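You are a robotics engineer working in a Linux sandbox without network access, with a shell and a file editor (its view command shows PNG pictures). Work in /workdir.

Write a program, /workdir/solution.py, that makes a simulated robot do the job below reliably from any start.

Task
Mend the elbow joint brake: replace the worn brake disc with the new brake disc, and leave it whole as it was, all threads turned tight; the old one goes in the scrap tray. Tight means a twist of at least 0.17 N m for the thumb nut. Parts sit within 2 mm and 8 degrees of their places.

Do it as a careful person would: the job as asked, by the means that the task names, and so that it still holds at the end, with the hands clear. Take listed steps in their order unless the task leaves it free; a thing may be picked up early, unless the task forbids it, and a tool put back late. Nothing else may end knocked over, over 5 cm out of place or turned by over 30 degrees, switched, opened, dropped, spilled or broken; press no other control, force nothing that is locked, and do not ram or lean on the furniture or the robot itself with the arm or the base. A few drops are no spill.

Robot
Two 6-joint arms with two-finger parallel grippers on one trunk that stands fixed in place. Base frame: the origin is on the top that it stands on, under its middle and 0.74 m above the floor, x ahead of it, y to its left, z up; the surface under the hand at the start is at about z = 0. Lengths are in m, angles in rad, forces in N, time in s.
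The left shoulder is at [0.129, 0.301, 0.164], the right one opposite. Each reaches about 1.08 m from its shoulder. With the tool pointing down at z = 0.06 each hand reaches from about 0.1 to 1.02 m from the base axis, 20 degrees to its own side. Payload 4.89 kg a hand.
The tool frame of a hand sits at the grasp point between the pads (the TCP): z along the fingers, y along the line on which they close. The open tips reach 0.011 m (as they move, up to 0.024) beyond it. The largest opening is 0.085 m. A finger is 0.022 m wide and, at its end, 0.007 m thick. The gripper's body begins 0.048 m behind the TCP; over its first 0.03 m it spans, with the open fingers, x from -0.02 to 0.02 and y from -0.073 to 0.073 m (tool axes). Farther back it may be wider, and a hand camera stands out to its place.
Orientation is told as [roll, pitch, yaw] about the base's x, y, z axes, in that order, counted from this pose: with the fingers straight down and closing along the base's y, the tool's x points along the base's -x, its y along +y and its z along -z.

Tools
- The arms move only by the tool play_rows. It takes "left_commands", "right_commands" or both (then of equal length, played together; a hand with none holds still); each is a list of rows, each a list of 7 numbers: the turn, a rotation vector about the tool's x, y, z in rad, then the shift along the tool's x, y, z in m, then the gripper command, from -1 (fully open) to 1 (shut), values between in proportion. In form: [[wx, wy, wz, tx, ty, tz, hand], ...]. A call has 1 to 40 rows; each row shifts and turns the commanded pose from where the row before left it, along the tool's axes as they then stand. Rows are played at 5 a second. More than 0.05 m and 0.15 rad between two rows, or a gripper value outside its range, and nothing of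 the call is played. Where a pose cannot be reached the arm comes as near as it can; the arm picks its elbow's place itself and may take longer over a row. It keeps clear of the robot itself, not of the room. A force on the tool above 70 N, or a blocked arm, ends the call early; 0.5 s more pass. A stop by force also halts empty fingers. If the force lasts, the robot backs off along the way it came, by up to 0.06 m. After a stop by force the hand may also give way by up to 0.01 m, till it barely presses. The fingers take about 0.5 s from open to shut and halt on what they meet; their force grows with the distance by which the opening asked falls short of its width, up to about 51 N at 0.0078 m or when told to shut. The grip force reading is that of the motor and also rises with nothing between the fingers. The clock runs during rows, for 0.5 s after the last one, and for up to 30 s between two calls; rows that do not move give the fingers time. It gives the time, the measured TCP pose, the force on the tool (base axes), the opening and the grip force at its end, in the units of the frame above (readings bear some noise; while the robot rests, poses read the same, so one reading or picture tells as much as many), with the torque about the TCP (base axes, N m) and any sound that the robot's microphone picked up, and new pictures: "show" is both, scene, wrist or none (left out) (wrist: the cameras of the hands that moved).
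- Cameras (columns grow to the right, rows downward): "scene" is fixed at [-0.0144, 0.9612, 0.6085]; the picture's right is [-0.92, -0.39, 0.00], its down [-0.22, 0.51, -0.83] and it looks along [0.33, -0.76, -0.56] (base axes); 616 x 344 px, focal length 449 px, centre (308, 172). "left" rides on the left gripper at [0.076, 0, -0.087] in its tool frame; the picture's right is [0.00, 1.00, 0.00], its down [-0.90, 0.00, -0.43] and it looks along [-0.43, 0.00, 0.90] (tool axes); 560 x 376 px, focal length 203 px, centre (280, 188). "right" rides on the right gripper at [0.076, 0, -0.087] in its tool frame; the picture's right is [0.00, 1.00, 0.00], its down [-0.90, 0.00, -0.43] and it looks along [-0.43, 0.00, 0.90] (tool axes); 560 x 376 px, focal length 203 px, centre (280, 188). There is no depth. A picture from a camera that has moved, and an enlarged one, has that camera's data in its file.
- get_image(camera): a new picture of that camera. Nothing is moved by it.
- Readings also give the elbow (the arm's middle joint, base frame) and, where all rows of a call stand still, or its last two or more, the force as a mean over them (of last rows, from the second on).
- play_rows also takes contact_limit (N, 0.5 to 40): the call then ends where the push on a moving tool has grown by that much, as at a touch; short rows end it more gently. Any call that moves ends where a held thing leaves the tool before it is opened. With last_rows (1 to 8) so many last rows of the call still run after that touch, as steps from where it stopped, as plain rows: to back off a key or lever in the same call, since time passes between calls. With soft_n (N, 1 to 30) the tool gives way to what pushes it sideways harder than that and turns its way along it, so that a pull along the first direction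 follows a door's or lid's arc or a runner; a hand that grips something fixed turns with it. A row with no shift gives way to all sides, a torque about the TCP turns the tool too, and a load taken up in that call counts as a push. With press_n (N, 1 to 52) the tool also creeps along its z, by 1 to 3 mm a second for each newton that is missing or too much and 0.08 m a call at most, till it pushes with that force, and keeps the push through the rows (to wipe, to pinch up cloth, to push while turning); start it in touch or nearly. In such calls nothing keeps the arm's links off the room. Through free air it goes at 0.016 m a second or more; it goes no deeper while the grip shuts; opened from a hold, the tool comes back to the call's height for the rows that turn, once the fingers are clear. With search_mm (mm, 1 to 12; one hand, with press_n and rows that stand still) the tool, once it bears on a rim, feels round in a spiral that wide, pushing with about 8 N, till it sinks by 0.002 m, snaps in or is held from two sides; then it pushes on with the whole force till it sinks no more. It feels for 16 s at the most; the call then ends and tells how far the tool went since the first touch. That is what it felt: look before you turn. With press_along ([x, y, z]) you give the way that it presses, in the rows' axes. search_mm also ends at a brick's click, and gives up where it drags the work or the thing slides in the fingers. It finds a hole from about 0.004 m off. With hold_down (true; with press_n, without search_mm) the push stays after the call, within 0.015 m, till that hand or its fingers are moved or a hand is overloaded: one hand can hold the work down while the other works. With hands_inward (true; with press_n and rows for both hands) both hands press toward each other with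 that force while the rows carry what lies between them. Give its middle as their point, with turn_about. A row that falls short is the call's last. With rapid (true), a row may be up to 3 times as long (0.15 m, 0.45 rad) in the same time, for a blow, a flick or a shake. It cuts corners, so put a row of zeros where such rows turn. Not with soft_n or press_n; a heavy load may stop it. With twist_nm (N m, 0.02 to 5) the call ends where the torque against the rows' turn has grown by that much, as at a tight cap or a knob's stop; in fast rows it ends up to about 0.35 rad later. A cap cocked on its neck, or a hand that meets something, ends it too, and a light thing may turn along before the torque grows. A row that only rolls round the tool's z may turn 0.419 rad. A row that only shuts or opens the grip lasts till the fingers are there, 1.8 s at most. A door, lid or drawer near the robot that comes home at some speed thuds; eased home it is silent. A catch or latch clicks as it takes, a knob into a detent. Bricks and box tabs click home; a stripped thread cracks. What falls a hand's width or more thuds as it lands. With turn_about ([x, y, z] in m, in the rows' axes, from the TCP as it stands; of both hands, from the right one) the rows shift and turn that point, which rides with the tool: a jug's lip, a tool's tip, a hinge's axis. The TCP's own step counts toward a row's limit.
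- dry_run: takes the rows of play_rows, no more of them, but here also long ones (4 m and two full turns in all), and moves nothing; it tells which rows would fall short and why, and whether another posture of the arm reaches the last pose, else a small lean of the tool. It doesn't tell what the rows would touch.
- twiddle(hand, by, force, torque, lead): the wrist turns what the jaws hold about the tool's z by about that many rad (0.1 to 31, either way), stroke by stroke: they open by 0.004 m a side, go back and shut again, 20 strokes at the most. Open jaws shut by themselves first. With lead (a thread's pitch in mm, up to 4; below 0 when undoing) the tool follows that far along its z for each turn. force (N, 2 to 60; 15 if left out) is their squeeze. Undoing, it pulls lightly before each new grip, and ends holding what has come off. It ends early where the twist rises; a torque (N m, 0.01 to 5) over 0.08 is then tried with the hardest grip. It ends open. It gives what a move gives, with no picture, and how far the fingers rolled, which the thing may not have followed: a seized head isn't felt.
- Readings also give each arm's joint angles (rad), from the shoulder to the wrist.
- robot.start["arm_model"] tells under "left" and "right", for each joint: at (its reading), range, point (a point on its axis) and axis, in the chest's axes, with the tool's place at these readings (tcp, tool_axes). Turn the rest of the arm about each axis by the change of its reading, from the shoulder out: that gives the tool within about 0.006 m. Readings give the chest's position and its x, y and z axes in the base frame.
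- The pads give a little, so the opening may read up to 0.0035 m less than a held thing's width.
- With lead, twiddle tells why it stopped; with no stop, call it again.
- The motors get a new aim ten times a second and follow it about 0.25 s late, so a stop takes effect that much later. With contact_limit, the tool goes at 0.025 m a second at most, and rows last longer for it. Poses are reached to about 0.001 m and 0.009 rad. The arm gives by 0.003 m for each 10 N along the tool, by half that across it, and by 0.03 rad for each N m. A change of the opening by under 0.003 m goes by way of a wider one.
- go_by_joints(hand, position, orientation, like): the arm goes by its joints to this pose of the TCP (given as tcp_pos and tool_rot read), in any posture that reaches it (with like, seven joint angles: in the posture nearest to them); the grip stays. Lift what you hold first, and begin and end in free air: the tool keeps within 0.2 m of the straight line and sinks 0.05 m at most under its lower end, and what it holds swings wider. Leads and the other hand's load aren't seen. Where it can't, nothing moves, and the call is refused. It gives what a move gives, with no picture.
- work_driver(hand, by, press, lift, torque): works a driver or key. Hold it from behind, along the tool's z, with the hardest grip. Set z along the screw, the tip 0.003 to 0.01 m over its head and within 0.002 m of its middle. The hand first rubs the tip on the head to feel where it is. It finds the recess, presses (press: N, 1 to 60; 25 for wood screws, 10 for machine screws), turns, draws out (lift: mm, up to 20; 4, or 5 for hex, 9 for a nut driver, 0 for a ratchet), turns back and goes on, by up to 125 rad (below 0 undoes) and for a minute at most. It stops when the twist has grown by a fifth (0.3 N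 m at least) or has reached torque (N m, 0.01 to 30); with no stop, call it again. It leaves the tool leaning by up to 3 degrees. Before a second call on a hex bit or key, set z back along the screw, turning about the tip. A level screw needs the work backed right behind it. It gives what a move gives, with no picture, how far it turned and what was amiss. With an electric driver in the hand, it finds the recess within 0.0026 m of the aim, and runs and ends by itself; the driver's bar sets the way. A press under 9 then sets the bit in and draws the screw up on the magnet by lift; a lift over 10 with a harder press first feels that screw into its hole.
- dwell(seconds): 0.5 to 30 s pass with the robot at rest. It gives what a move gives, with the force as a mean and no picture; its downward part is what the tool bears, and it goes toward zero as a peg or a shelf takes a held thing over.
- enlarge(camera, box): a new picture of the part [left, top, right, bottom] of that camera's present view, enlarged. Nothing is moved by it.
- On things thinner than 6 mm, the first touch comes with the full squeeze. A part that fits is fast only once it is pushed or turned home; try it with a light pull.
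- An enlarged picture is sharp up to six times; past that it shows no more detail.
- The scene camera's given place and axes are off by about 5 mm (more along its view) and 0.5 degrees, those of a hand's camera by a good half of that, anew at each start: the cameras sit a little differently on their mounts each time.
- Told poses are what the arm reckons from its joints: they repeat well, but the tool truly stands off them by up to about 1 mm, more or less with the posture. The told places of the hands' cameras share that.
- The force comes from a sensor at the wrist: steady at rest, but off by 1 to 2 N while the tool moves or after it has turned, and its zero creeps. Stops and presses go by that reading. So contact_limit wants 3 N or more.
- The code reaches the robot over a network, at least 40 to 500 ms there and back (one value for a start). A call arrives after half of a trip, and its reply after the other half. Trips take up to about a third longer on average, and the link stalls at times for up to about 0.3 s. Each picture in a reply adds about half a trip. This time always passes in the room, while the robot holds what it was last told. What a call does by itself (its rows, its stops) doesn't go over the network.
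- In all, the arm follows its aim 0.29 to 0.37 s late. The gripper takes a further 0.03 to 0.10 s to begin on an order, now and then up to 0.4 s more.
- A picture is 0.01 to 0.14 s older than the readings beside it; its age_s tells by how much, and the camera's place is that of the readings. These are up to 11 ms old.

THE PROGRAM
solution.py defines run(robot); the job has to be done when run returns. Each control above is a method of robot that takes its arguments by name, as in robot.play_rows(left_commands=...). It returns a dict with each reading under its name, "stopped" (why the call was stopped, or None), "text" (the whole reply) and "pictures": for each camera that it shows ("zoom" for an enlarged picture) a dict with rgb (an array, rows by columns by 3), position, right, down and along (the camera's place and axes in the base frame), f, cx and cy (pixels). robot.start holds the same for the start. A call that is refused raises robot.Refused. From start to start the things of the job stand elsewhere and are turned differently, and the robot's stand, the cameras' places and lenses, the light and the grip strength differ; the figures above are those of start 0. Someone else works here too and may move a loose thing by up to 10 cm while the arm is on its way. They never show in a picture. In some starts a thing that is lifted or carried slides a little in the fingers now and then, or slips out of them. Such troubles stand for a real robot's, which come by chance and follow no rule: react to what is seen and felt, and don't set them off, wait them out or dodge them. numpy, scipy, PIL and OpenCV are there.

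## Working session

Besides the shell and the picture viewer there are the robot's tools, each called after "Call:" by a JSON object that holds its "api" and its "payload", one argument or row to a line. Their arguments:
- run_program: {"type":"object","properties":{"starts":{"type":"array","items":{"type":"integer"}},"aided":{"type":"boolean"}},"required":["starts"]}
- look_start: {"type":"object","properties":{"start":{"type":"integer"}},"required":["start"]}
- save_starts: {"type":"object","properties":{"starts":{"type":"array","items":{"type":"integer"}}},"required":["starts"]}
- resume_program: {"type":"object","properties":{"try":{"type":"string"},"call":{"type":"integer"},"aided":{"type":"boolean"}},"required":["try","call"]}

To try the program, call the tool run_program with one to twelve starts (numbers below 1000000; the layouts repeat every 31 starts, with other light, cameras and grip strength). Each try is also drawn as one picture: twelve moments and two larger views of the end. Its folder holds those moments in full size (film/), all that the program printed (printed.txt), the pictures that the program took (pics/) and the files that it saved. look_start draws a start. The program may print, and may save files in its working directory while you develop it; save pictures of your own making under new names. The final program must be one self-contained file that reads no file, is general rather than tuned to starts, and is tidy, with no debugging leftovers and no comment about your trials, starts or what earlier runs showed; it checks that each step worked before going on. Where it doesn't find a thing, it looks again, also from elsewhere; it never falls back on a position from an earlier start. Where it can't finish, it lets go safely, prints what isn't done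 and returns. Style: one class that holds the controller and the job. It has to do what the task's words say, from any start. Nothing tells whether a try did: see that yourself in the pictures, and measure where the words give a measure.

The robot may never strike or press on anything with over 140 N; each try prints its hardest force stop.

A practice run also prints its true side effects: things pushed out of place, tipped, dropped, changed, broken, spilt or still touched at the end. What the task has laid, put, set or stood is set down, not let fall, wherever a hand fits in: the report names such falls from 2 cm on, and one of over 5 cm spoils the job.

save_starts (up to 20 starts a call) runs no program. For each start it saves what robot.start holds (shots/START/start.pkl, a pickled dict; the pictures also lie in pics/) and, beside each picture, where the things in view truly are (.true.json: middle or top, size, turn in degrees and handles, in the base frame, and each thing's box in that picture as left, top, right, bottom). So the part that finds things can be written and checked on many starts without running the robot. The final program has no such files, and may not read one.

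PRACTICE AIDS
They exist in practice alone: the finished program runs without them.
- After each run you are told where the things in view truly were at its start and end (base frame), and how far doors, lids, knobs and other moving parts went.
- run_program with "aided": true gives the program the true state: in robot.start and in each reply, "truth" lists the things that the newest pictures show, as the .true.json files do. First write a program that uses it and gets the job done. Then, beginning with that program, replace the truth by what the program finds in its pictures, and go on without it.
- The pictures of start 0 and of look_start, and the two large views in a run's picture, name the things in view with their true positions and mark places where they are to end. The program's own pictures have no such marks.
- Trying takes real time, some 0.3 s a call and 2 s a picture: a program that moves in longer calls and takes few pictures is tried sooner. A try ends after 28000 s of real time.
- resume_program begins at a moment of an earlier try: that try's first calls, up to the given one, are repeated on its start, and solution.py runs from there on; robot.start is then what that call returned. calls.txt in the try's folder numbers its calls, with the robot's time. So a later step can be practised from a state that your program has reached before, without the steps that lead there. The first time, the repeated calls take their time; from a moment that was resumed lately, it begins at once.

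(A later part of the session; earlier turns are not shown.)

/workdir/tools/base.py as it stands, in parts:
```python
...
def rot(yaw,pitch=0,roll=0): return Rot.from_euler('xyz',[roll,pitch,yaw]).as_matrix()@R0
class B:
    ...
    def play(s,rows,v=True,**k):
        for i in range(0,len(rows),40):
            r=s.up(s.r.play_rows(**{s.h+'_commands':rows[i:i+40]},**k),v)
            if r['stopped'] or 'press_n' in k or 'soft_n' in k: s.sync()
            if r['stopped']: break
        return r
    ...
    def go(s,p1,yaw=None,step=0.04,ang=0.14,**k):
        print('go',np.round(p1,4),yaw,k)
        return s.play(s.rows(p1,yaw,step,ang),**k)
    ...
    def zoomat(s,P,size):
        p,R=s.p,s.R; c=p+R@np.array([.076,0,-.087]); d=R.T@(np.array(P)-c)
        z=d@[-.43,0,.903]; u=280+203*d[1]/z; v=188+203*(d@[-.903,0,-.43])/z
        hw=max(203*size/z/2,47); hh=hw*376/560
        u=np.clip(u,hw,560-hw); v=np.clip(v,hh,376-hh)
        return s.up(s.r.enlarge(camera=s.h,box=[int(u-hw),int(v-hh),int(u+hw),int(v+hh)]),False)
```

View /workdir/v/a.png

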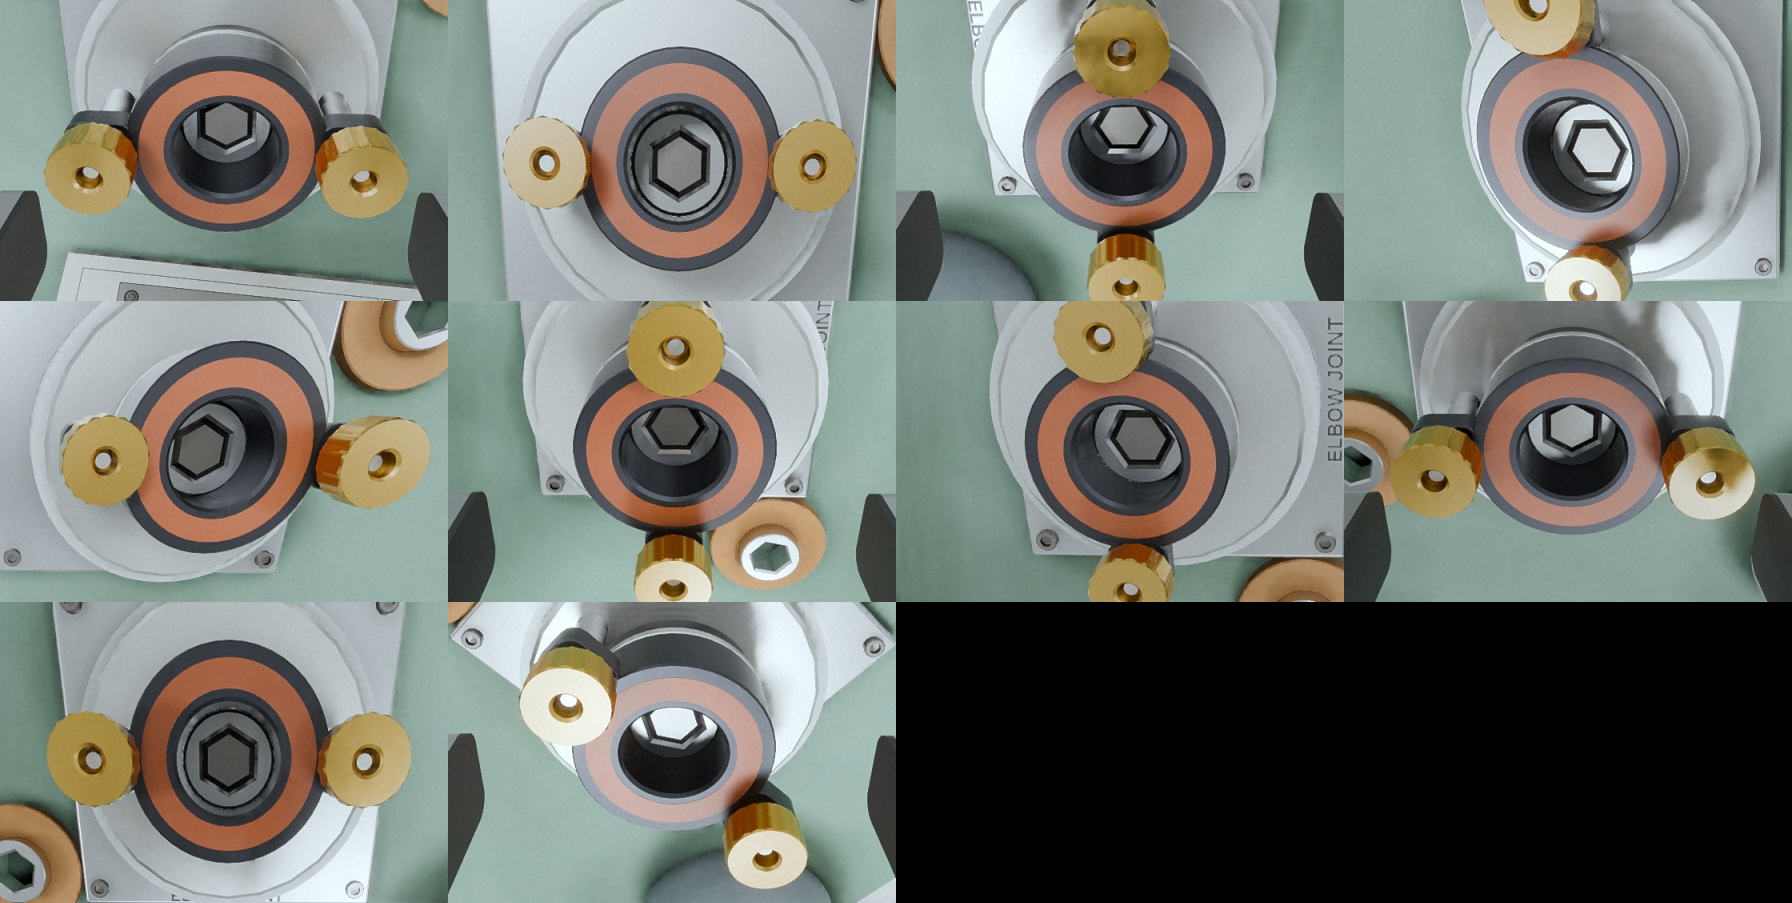

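View /workdir/v/b.png

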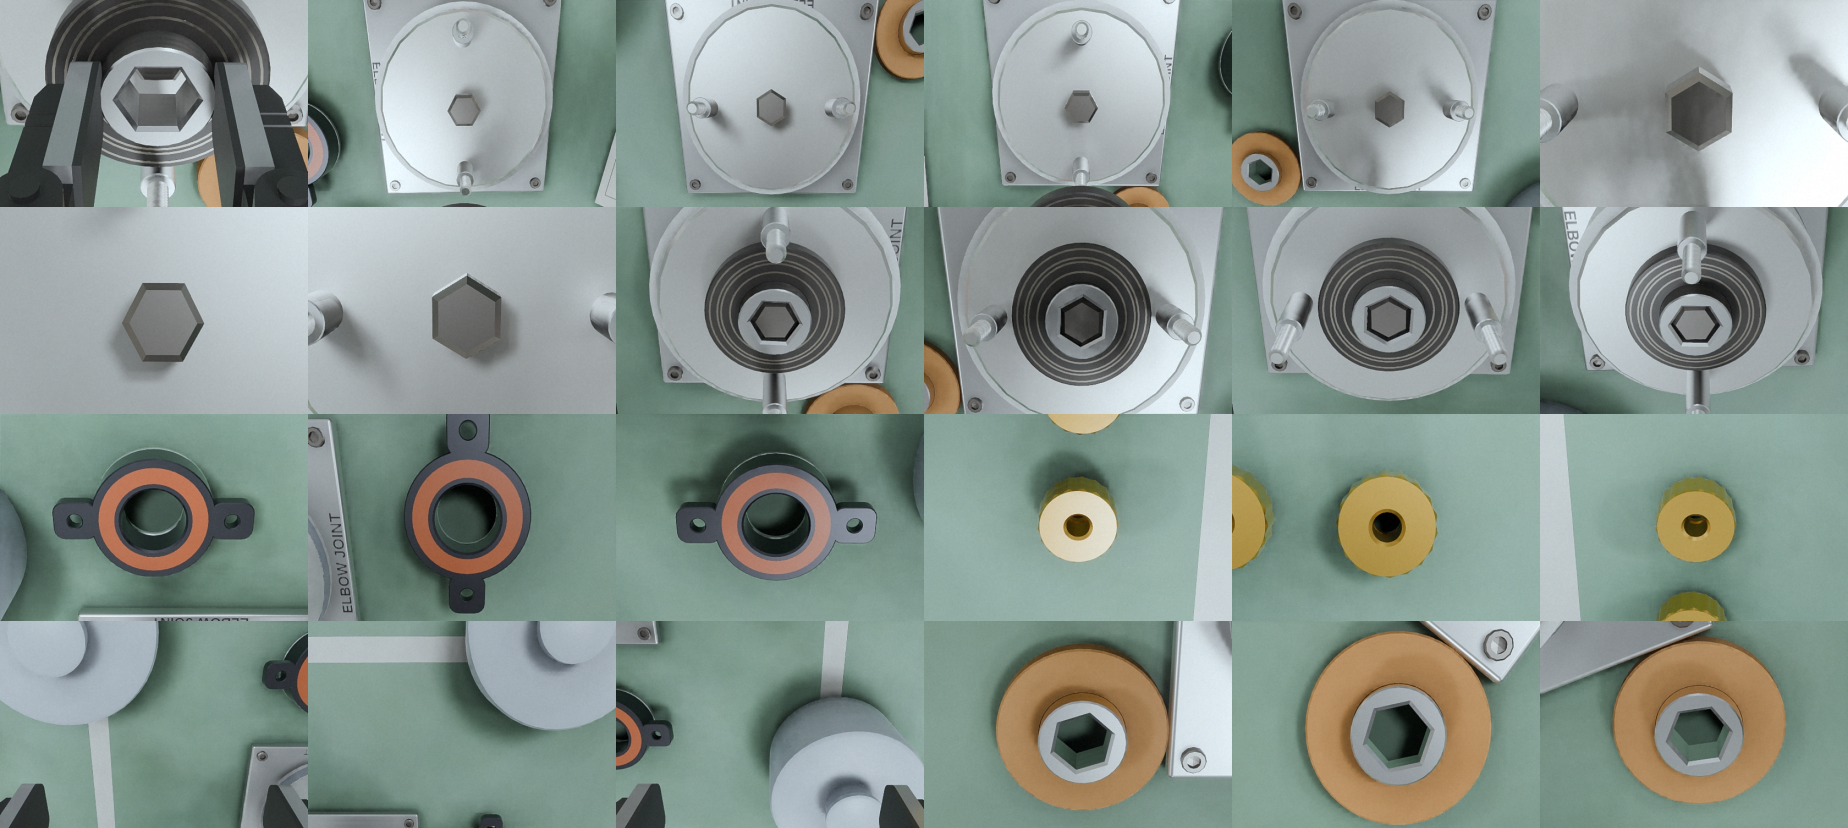

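```bash
cd /workdir && cat > tools/vis.py <<'E'
import numpy as np, cv2, pickle
from scipy.spatial.transform import Rotation as Rot
from scipy.optimize import least_squares
from scipy.ndimage import map_coordinates
def cam(pic,m):
    A=np.array([pic['right'],pic['down'],pic['along']]).T
    A=Rot.from_matrix(A).as_matrix()
    return pic['position']+A@m[:3], A@Rot.from_rotvec(m[3:6]).as_matrix()
def proj(pic,m,P,off=0.5):
    c,A=cam(pic,m); d=(P-c)@A
    x=d[...,:2]/d[...,2:]
    if len(m)>6: x=x*(1+m[6]+m[7]*(x**2).sum(-1,keepdims=True))
    return x*pic['f']+[pic['cx']-off,pic['cy']-off]
def circle(c,r,n=72):
    a=np.arange(n)*2*np.pi/n; N=np.c_[np.cos(a),np.sin(a),0*a]
    return np.array(c)+r*N, np.c_[-N[:,1],N[:,0],0*a]
def samp(img,uv):
    return cv2.remap(img,uv[...,0].astype('f4'),uv[...,1].astype('f4'),cv2.INTER_LINEAR,borderMode=cv2.BORDER_REPLICATE)
def snap(pic,m,P,T,img,reach,sign=0):
    uv=proj(pic,m,P); t=proj(pic,m,P+1e-4*T)-uv; t/=np.linalg.norm(t,axis=1,keepdims=True); n=np.c_[-t[:,1],t[:,0]]
    s=np.arange(-reach-1,reach+1.01,.5)
    prof=np.mean([samp(img,uv[:,None]+s[None,:,None]*n[:,None]+k*t[:,None]) for k in (-2,-1,0,1,2)],0)
    g=prof[:,2:]-prof[:,:-2]
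    g=np.linalg.norm(g,axis=2) if g.ndim==3 else (g*sign if sign else abs(g))
    k=np.clip(g.argmax(1),1,g.shape[1]-2); i=np.arange(len(k))
    a,b,c=g[i,k-1],g[i,k],g[i,k+1]
    d=s[1:-1][k]+.5*np.clip(.5*(a-c)/(a-2*b+c-1e-9),-1,1)
    ok=(uv>3).all(1)&(uv<np.array(img.shape[1::-1])-4).all(1)&(b>=a)&(b>=c)
    return uv+d[:,None]*n,n,b,ok
def mont(ims,cols,out,sc=1):
    ims=[cv2.resize(i,None,fx=sc,fy=sc,interpolation=cv2.INTER_AREA) for i in ims]
    h=max(i.shape[0] for i in ims);w=max(i.shape[1] for i in ims);rows=(len(ims)+cols-1)//cols
    M=np.zeros((h*rows,w*cols,3),np.uint8)
    for k,i in enumerate(ims): M[k//cols*h:k//cols*h+i.shape[0],k%cols*w:k%cols*w+i.shape[1]]=i if i.ndim==3 else i[...,None]
    cv2.imwrite(out,M[...,::-1])
def draw(im,uv,col=(255,0,0)):
    for u in uv.reshape(-1,2):
        if np.isfinite(u).all() and abs(u).max()<5000: cv2.circle(im,tuple(np.round(u*16).astype(int)),12,col,-1,cv2.LINE_AA,4)
def rect(pic,m,c,half,res=.0001):
    g=np.arange(-half,half,res); X,Y=np.meshgrid(c[0]+g,c[1]-g)
    return samp(pic['rgb'],proj(pic,m,np.dstack([X,Y,X*0+c[2]])))
E
cat > tools/cal1.py <<'E'
import sys; sys.path.insert(0,'tools')
from vis import *
V=pickle.load(open('runs/013_start0/views.pkl','rb'))['ring']
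def chroma(p):
    f=cv2.GaussianBlur(p['rgb'].astype('f4'),(0,0),.8); return f[...,0]-f[...,2]
def fit(V,extra=False,x0=None):
    x=np.array([0,0,0,0,0,0,.273,.275,.082,.0245,.0168,0,0.]) if x0 is None else x0.copy()
    def M(x): return np.r_[x[:6],x[11:13]] if extra else x[:6]
    for reach in (25,12,5,3,3):
        obs=[]
        for p in V:
            im=chroma(p)
            for k,sg in ((9,-1),(10,1)):
                P,T=circle(x[6:9],x[k]); q,n,b,ok=snap(p,M(x),P,T,im,reach,sg)
                ok&=b>.4*np.median(b); obs.append((p,k,q,n,ok))
        def res(x):
            return np.concatenate([((proj(p,M(x),circle(x[6:9],x[k])[0])-q)*n).sum(1)[ok] for p,k,q,n,ok in obs]+[x[:3]/.003,x[3:6]/.005,[(x[8]-.082)/.0001],x[11:13]/.1])
        r=least_squares(res,x,loss='cauchy',f_scale=reach/6,x_scale=.001); x=r.x
    e=res(x); print(np.round(x*1000,2),'mad',np.median(abs(e)).round(3),len(e))
    return x,obs,M
x,obs,M=fit(V)
for i,(p,k,q,n,ok) in enumerate(obs):
    e=((proj(p,M(x),circle(x[6:9],x[k])[0])-q)*n).sum(1); ok=ok&(abs(e)<1.5)
    print(i//2,k,np.round(np.linalg.lstsq(np.c_[n,np.ones(len(n))][ok],e[ok],rcond=None)[0],2),ok.sum(),p['f'])
np.save('v/m0.npy',x[:6])
fit(V,True)
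fit([V[i] for i in (0,1,2,4,7,8)])
fit([V[i] for i in (0,1,5,7)])
fit([V[i] for i in (2,3,6,9,1)])
E
python3 tools/cal1.py; grep -h "joint cover" runs/012_start0/printed.txt | head; cat runs/012_start0/printed.txt | cut -c1-250 | grep " T " | head -20
```

```text
[-7.1000e-01 -6.1000e-01 -2.7000e-01  7.0100e+00 -3.7000e-01 -5.6400e+00
  2.7328e+02  2.7497e+02  8.2000e+01  2.5060e+01  1.7860e+01  0.0000e+00
  0.0000e+00] mad 0.291 1399
0 9 [-0.16 -0.01 -0.01] 72 657.8
0 10 [-0.05 -0.03  0.17] 72 657.8
1 9 [-0.06  0.24 -0.03] 66 1018.8
1 10 [-0.01  0.4  -0.12] 72 1018.8
2 9 [-0.7  -0.18 -0.04] 63 657.8
2 10 [-0.57  0.04 -0.  ] 72 657.8
3 9 [-0.08 -0.04  0.17] 70 601.7
3 10 [-0.13  0.06 -0.08] 72 601.7
4 9 [ 0.4   0.12 -0.15] 64 601.7
4 10 [0.5  0.25 0.07] 72 601.7
5 9 [ 0.59  0.2  -0.06] 63 657.8
5 10 [0.56 0.24 0.06] 72 657.8
6 9 [-0.06 -0.62 -0.04] 65 1044.1
6 10 [-0.03 -0.55  0.1 ] 72 1044.1
7 9 [ 0.1  -0.47 -0.  ] 72 657.8
7 10 [ 0.02 -0.33 -0.03] 72 657.8
8 9 [-0.93  0.08  0.01] 69 615.1
8 10 [-0.94  0.19 -0.12] 72 615.1
9 9 [ 0.58  0.11 -0.08] 64 698.2
9 10 [ 0.62  0.25 -0.13] 72 698.2
[ -0.62  -0.37  -1.01   8.44  -0.91  -5.65 273.28 274.96  82.    25.04
  17.84   4.29   3.86] mad 0.263 1400
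[ -0.75  -0.68  -0.35   6.36  -0.66  -5.43 273.29 274.88  82.    25.08
  17.87   0.     0.  ] mad 0.174 850
[-7.5000e-01 -7.8000e-01 -3.3000e-01  6.0700e+00  9.0000e-02 -6.3200e+00
  2.7327e+02  2.7497e+02  8.2000e+01  2.5070e+01  1.7860e+01  0.0000e+00
  0.0000e+00] mad 0.201 570
[ -0.99  -0.92  -0.39   5.58   0.94  -4.92 273.26 275.1   82.    25.06
  17.87   0.     0.  ] mad 0.154 698
```

```bash
cd /workdir && cat > tools/dim1.py <<'E'
import sys; sys.path.insert(0,'tools')
from vis import *
m=np.load('v/m0.npy')
V=pickle.load(open('runs/012_start0/views.pkl','rb')); V.update(pickle.load(open('runs/013_start0/views.pkl','rb')))
def hexa(c,af,th,n=6):
    P=[];T=[]
    for k in range(6):
        a=th+k*np.pi/3; N=np.array([np.cos(a),np.sin(a),0]); t=np.array([-N[1],N[0],0])
        for s in np.linspace(-.22,.22,n): P.append(np.array(c)+N*af/2+t*s*af); T.append(t)
    return np.array(P),np.array(T)
def fit(name,views,model,x,reaches=(8,4,2,2),show=None):
    x=np.array(x,float); ims=[cv2.GaussianBlur(p['rgb'].astype('f4'),(0,0),.7) for p in views]
    for reach in reaches:
        obs=[snap(p,m,*model(x),im,reach) for p,im in zip(views,ims)]
        obs=[(q,n,b,ok&(b>3)) for q,n,b,ok in obs]
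        def res(x): 
            P=model(x)[0]; return np.concatenate([((proj(p,m,P)-q)*n).sum(1)[ok] for p,(q,n,b,ok) in zip(views,obs)])
        x=least_squares(res,x,loss='cauchy',f_scale=max(reach/5,.5),x_scale=.001).x
    print(name,np.round(x*1000,2),'mad',np.median(abs(res(x))).round(2))
    if show is not None:
        for p in views[:4]:
            im=p['rgb'].copy(); draw(im,proj(p,m,model(x)[0])); show.append(im)
    return x
S=[]
C=lambda x:circle(x[:3],x[3])
fit('nutA top',V['ring'],C,[.2732,.311,.097,.0115],show=S)
fit('nutB top',V['ring'],C,[.2732,.239,.097,.0115])
fit('nutA cham',V['ring'],C,[.2732,.311,.097,.0042],(4,2,2))
fit('nutB cham',V['ring'],C,[.2732,.239,.097,.0042],(4,2,2),show=S)
fit('mag out',V['ring'],C,[.2732,.275,.082,.029],(4,2,2))
fit('mag bore',V['ring'],C,[.2732,.275,.082,.0148],(4,2,2))
fit('nut table',V['nut'],C,[.331,.131,.015,.0115])
fit('nut table ch',V['nut'],C,[.331,.131,.015,.0042],(4,2,2))
fit('new hub',V['new'],C,[.227,.371,.016,.014])
fit('new rim',V['new'],C,[.227,.371,.004,.028],show=S)
H=lambda x:hexa(x[:3],x[3],x[4])
fit('new hex out',V['new'],H,[.227,.371,.016,.019,np.radians(138)],(4,2,2),show=S)
fit('new hex in',V['new'],H,[.227,.371,.0145,.0165,np.radians(138)],(3,2,2))
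fit('shaft top',V['bare']+V['bare_close'],H,[.2732,.275,.066,.0125,np.radians(-90)],(4,2,2))
fit('shaft out',V['bare_close']+V['bare'],H,[.2732,.275,.064,.016,np.radians(-90)],(4,2,2),show=S)
mont(S,5,'v/a.png',.7)
R=[rect(V['new'][1],m,[.227,.371,.016],.03),rect(V['bare_close'][1],m,[.2732,.275,.066],.03),rect(V['ring'][8],m,[.2732,.275,.066],.03),rect(V['magnet'][0],m,[.15,.249,.024],.06,.0002),rect(V['worn'][1],m,[.2732,.275,.066],.03),rect(V['bare'][1],m,[.2732,.275,.05],.075,.00025)]
mont(R,3,'v/b.png')
E
python3 tools/dim1.py; grep -n "cover" runs/012_start0/*.txt | cut -c1-300 | head; ls runs/012_start0
```

```text
nutA top [273.3  310.97  96.81  10.98] mad 0.47
nutB top [273.25 238.86  96.72  11.07] mad 0.56
nutA cham [273.29 310.97  96.89   4.13] mad 0.39
nutB cham [273.29 238.99  96.92   4.12] mad 0.32
mag out [273.26 274.95  81.22  28.91] mad 0.34
mag bore [273.28 274.96  80.7   14.99] mad 0.3
nut table [331.58 130.63  14.39  10.94] mad 0.27
nut table ch [331.56 130.65  14.49   4.15] mad 0.25
new hub [227.6  370.66  15.03  13.95] mad 0.7
new rim [227.36 370.92   7.51  27.91] mad 0.28
new hex out [ 227.41  370.92   16.31   18.45 2404.23] mad 0.12
new hex in [ 227.42  370.93   15.27   16.41 2405.27] mad 0.18
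shaft top [  273.28   274.93    64.48    13.03 -1571.25] mad 0.21
shaft out [  273.3    274.94    62.56    16.01 -1570.18] mad 0.24
calls.txt
film
film.png
pics
printed.txt
solution.py
views.pkl
```

View /workdir/v/a.png

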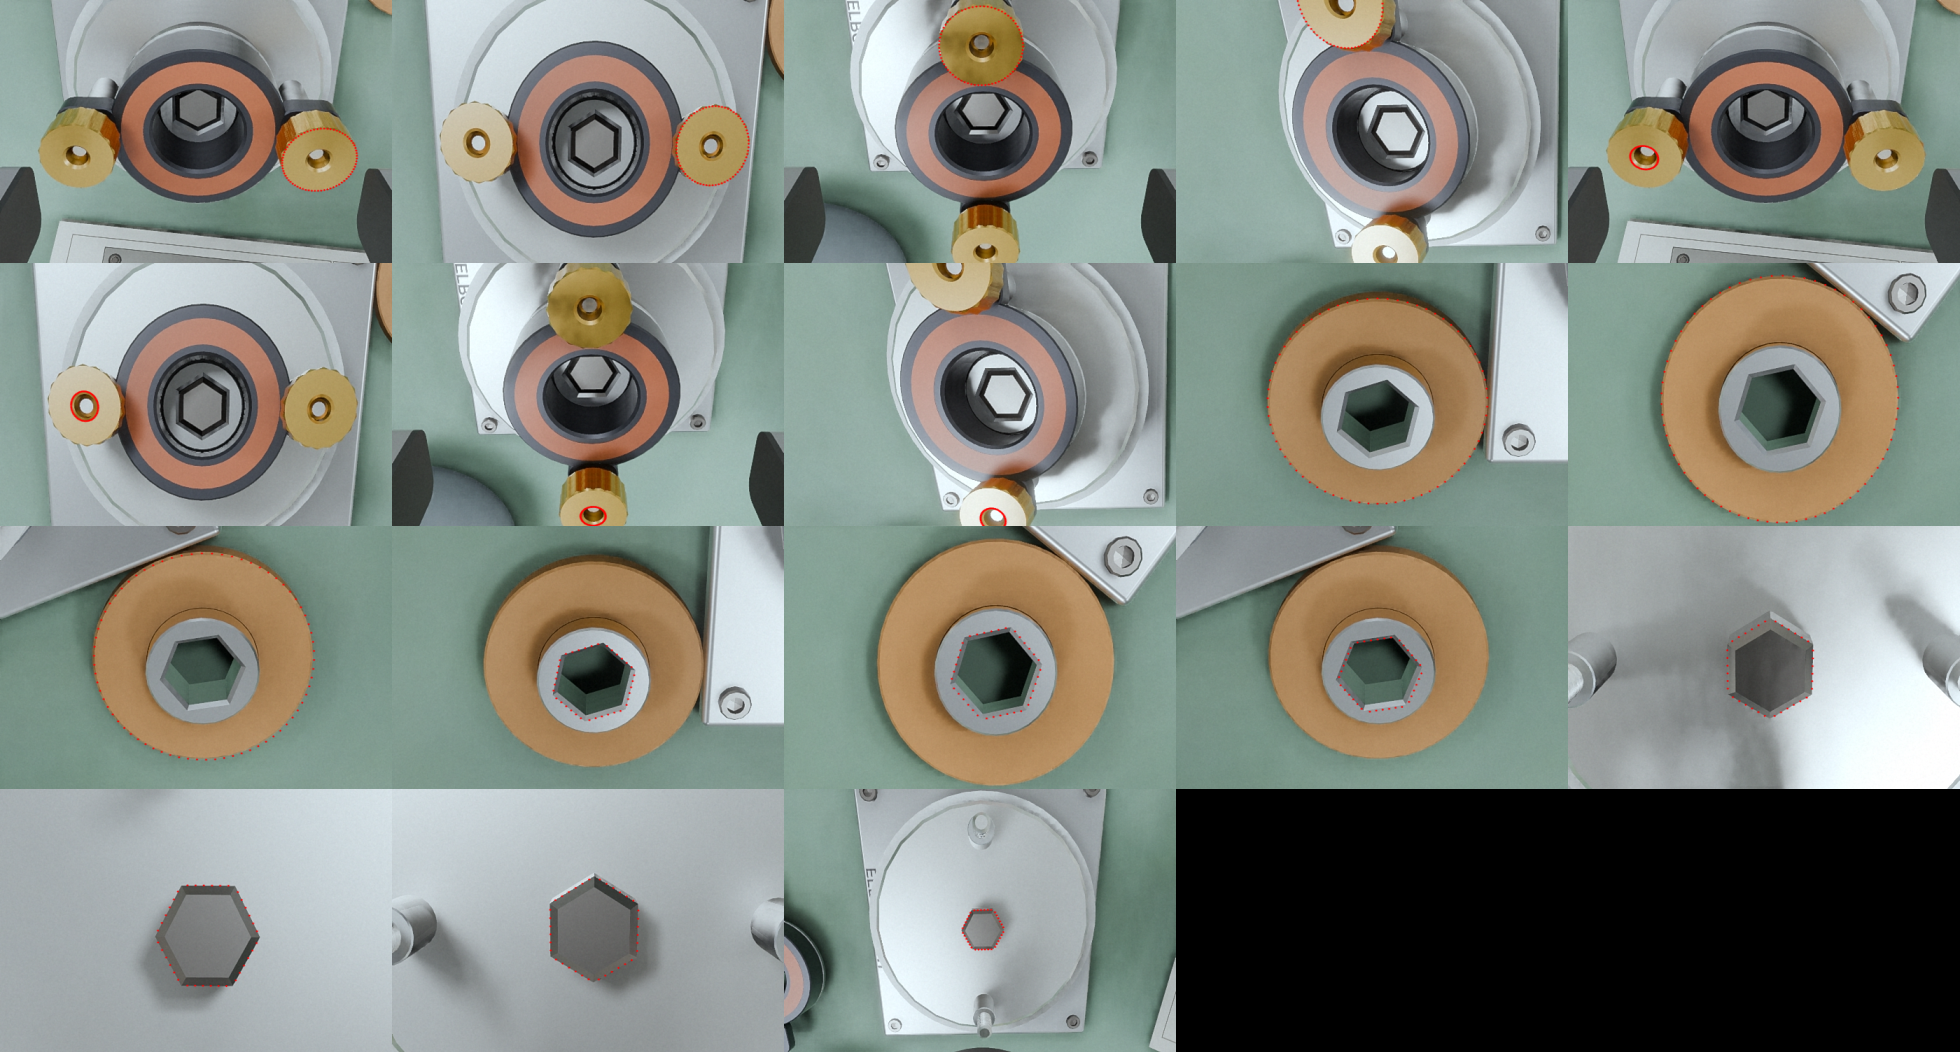

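View /workdir/v/b.png

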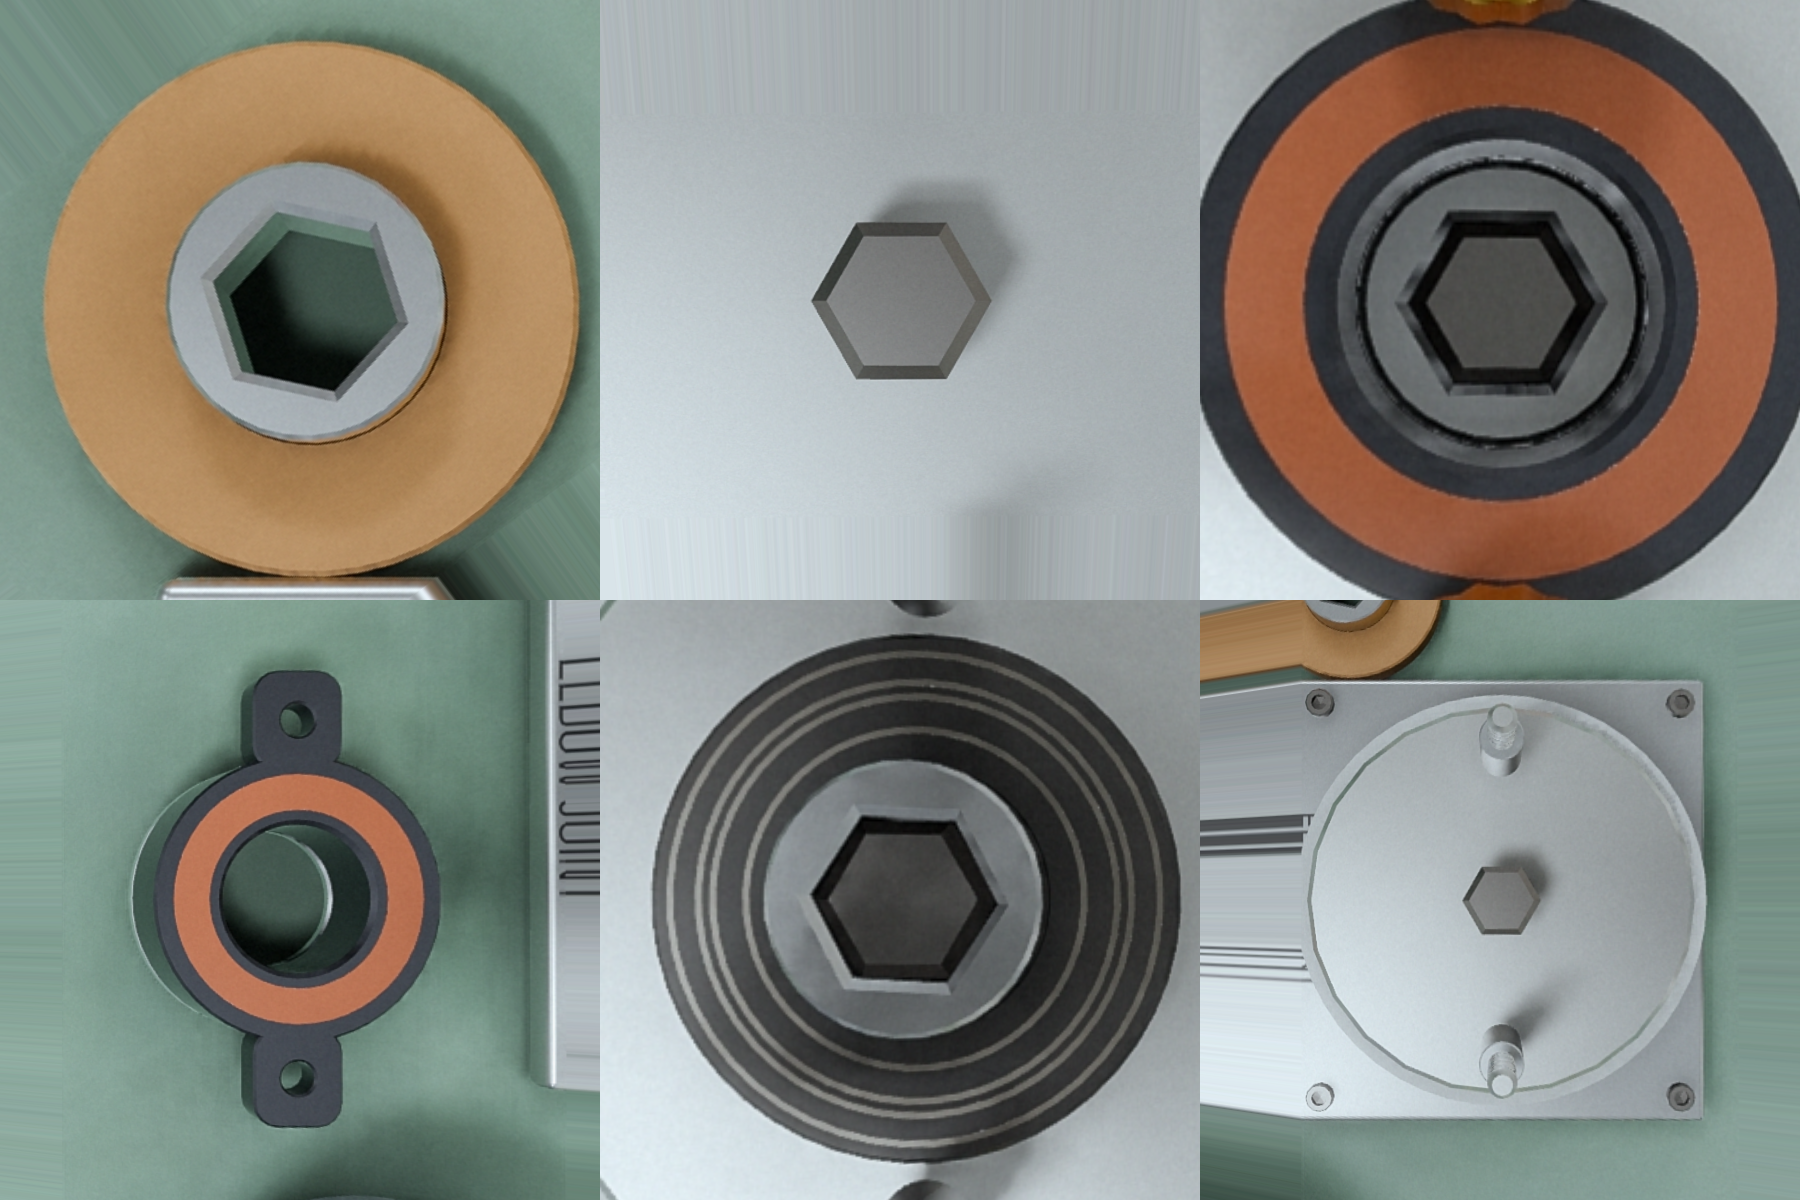

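```bash
cd /workdir && grep -n "left" runs/004_start0/solution.py | head -20; cat tools/base.py > solution.py; cat >> solution.py <<'E'
import time
def run(robot):
    T={}
    def note(r):
        for t in r.get('truth',[]): T[t['name']+str(round(t.get('centre',t.get('top'))[1]) if 0 else '')+('b' if t['name']=='leaflet' and t['centre'][1]<0 else '')]=t
    note(robot.start)
    l=B(robot,'left'); base=np.array([.06,.42]); d=l.p[:2]-base; a0=np.arctan2(d[1],d[0]); r0=np.hypot(*d); y0=l.yaw
    rows=l.rows([*l.p[:2],.4])
    n=int(np.ceil((2.7-a0)/.09))
    for i in range(1,n+1):
        a=a0+(2.7-a0)*i/n; r=r0+(.42-r0)*i/n
        rows+=l.rows([*(base+r*np.array([np.cos(a),np.sin(a)])),.4],y0+a-a0,step=.049)
    l.play(rows); print(l.st['left_joint angles'])
    b=B(robot); out={'survey':[], 'cover':[]}
    for x,y,z,yaw in [(.30,.02,.32,1.57),(.38,.18,.30,3.14),(.27,.31,.27,1.57),(.17,.25,.32,0),(.20,.30,.28,-1.2)]:
        r=b.go([x,y,z],yaw,ang=.149,step=.049); r=robot.get_image(camera='right'); note(r); out['survey'].append(r['pictures']['right'])
    C=np.array(T['joint cover']['centre'])*[1,1,0]
    for y,z in [(-1.57,.17),(0,.17),(1.57,.17),(3.14,.17)]:
        b.go(C+[.076*np.cos(y),.076*np.sin(y),z],y,ang=.149); out['cover'].append(b.zoomat(C+[0,0,.11],.17)['pictures']['zoom'])
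    out['truth']=T
    pickle.dump(out,open('views.pkl','wb'))
    b.go(C+[0,0,.17],1.3)
    P=np.array(T['scrap tray']['centre']); d=P[:2]-[.06,-.42]; r=np.hypot(*d); th=np.arctan2(d[1],d[0])-np.arcsin(.133/r)
    for lean in (0,.1,.2,.3,.4,.5):
        R=Rot.from_rotvec(np.array([np.sin(th),-np.cos(th),0])*lean).as_matrix()@rot(th); Q=np.r_[P[:2],.10]
        rows=[[*map(float,Rot.from_matrix(b.R.T@R).as_rotvec()),*map(float,b.R.T@(Q-b.p)),-1],[0,0,0,*map(float,R.T@[0,0,-.06]),-1]]
        res=robot.dry_run(right_commands=rows); print(round(r,3),lean,res['text'][:400], [k for k in res])
E
```

```text
7:        s.r=robot; s.st=dict(robot.start); s.g={'left':-1,'right':-1}
59:    def park_left(s):
60:        p,R=s.pose('left'); b=np.array([.06,.42]); a0=np.arctan2(*(p[:2]-b)[::-1]); r0=np.linalg.norm(p[:2]-b)
65:        s.path('left',P)
69:    b.park_left()
```

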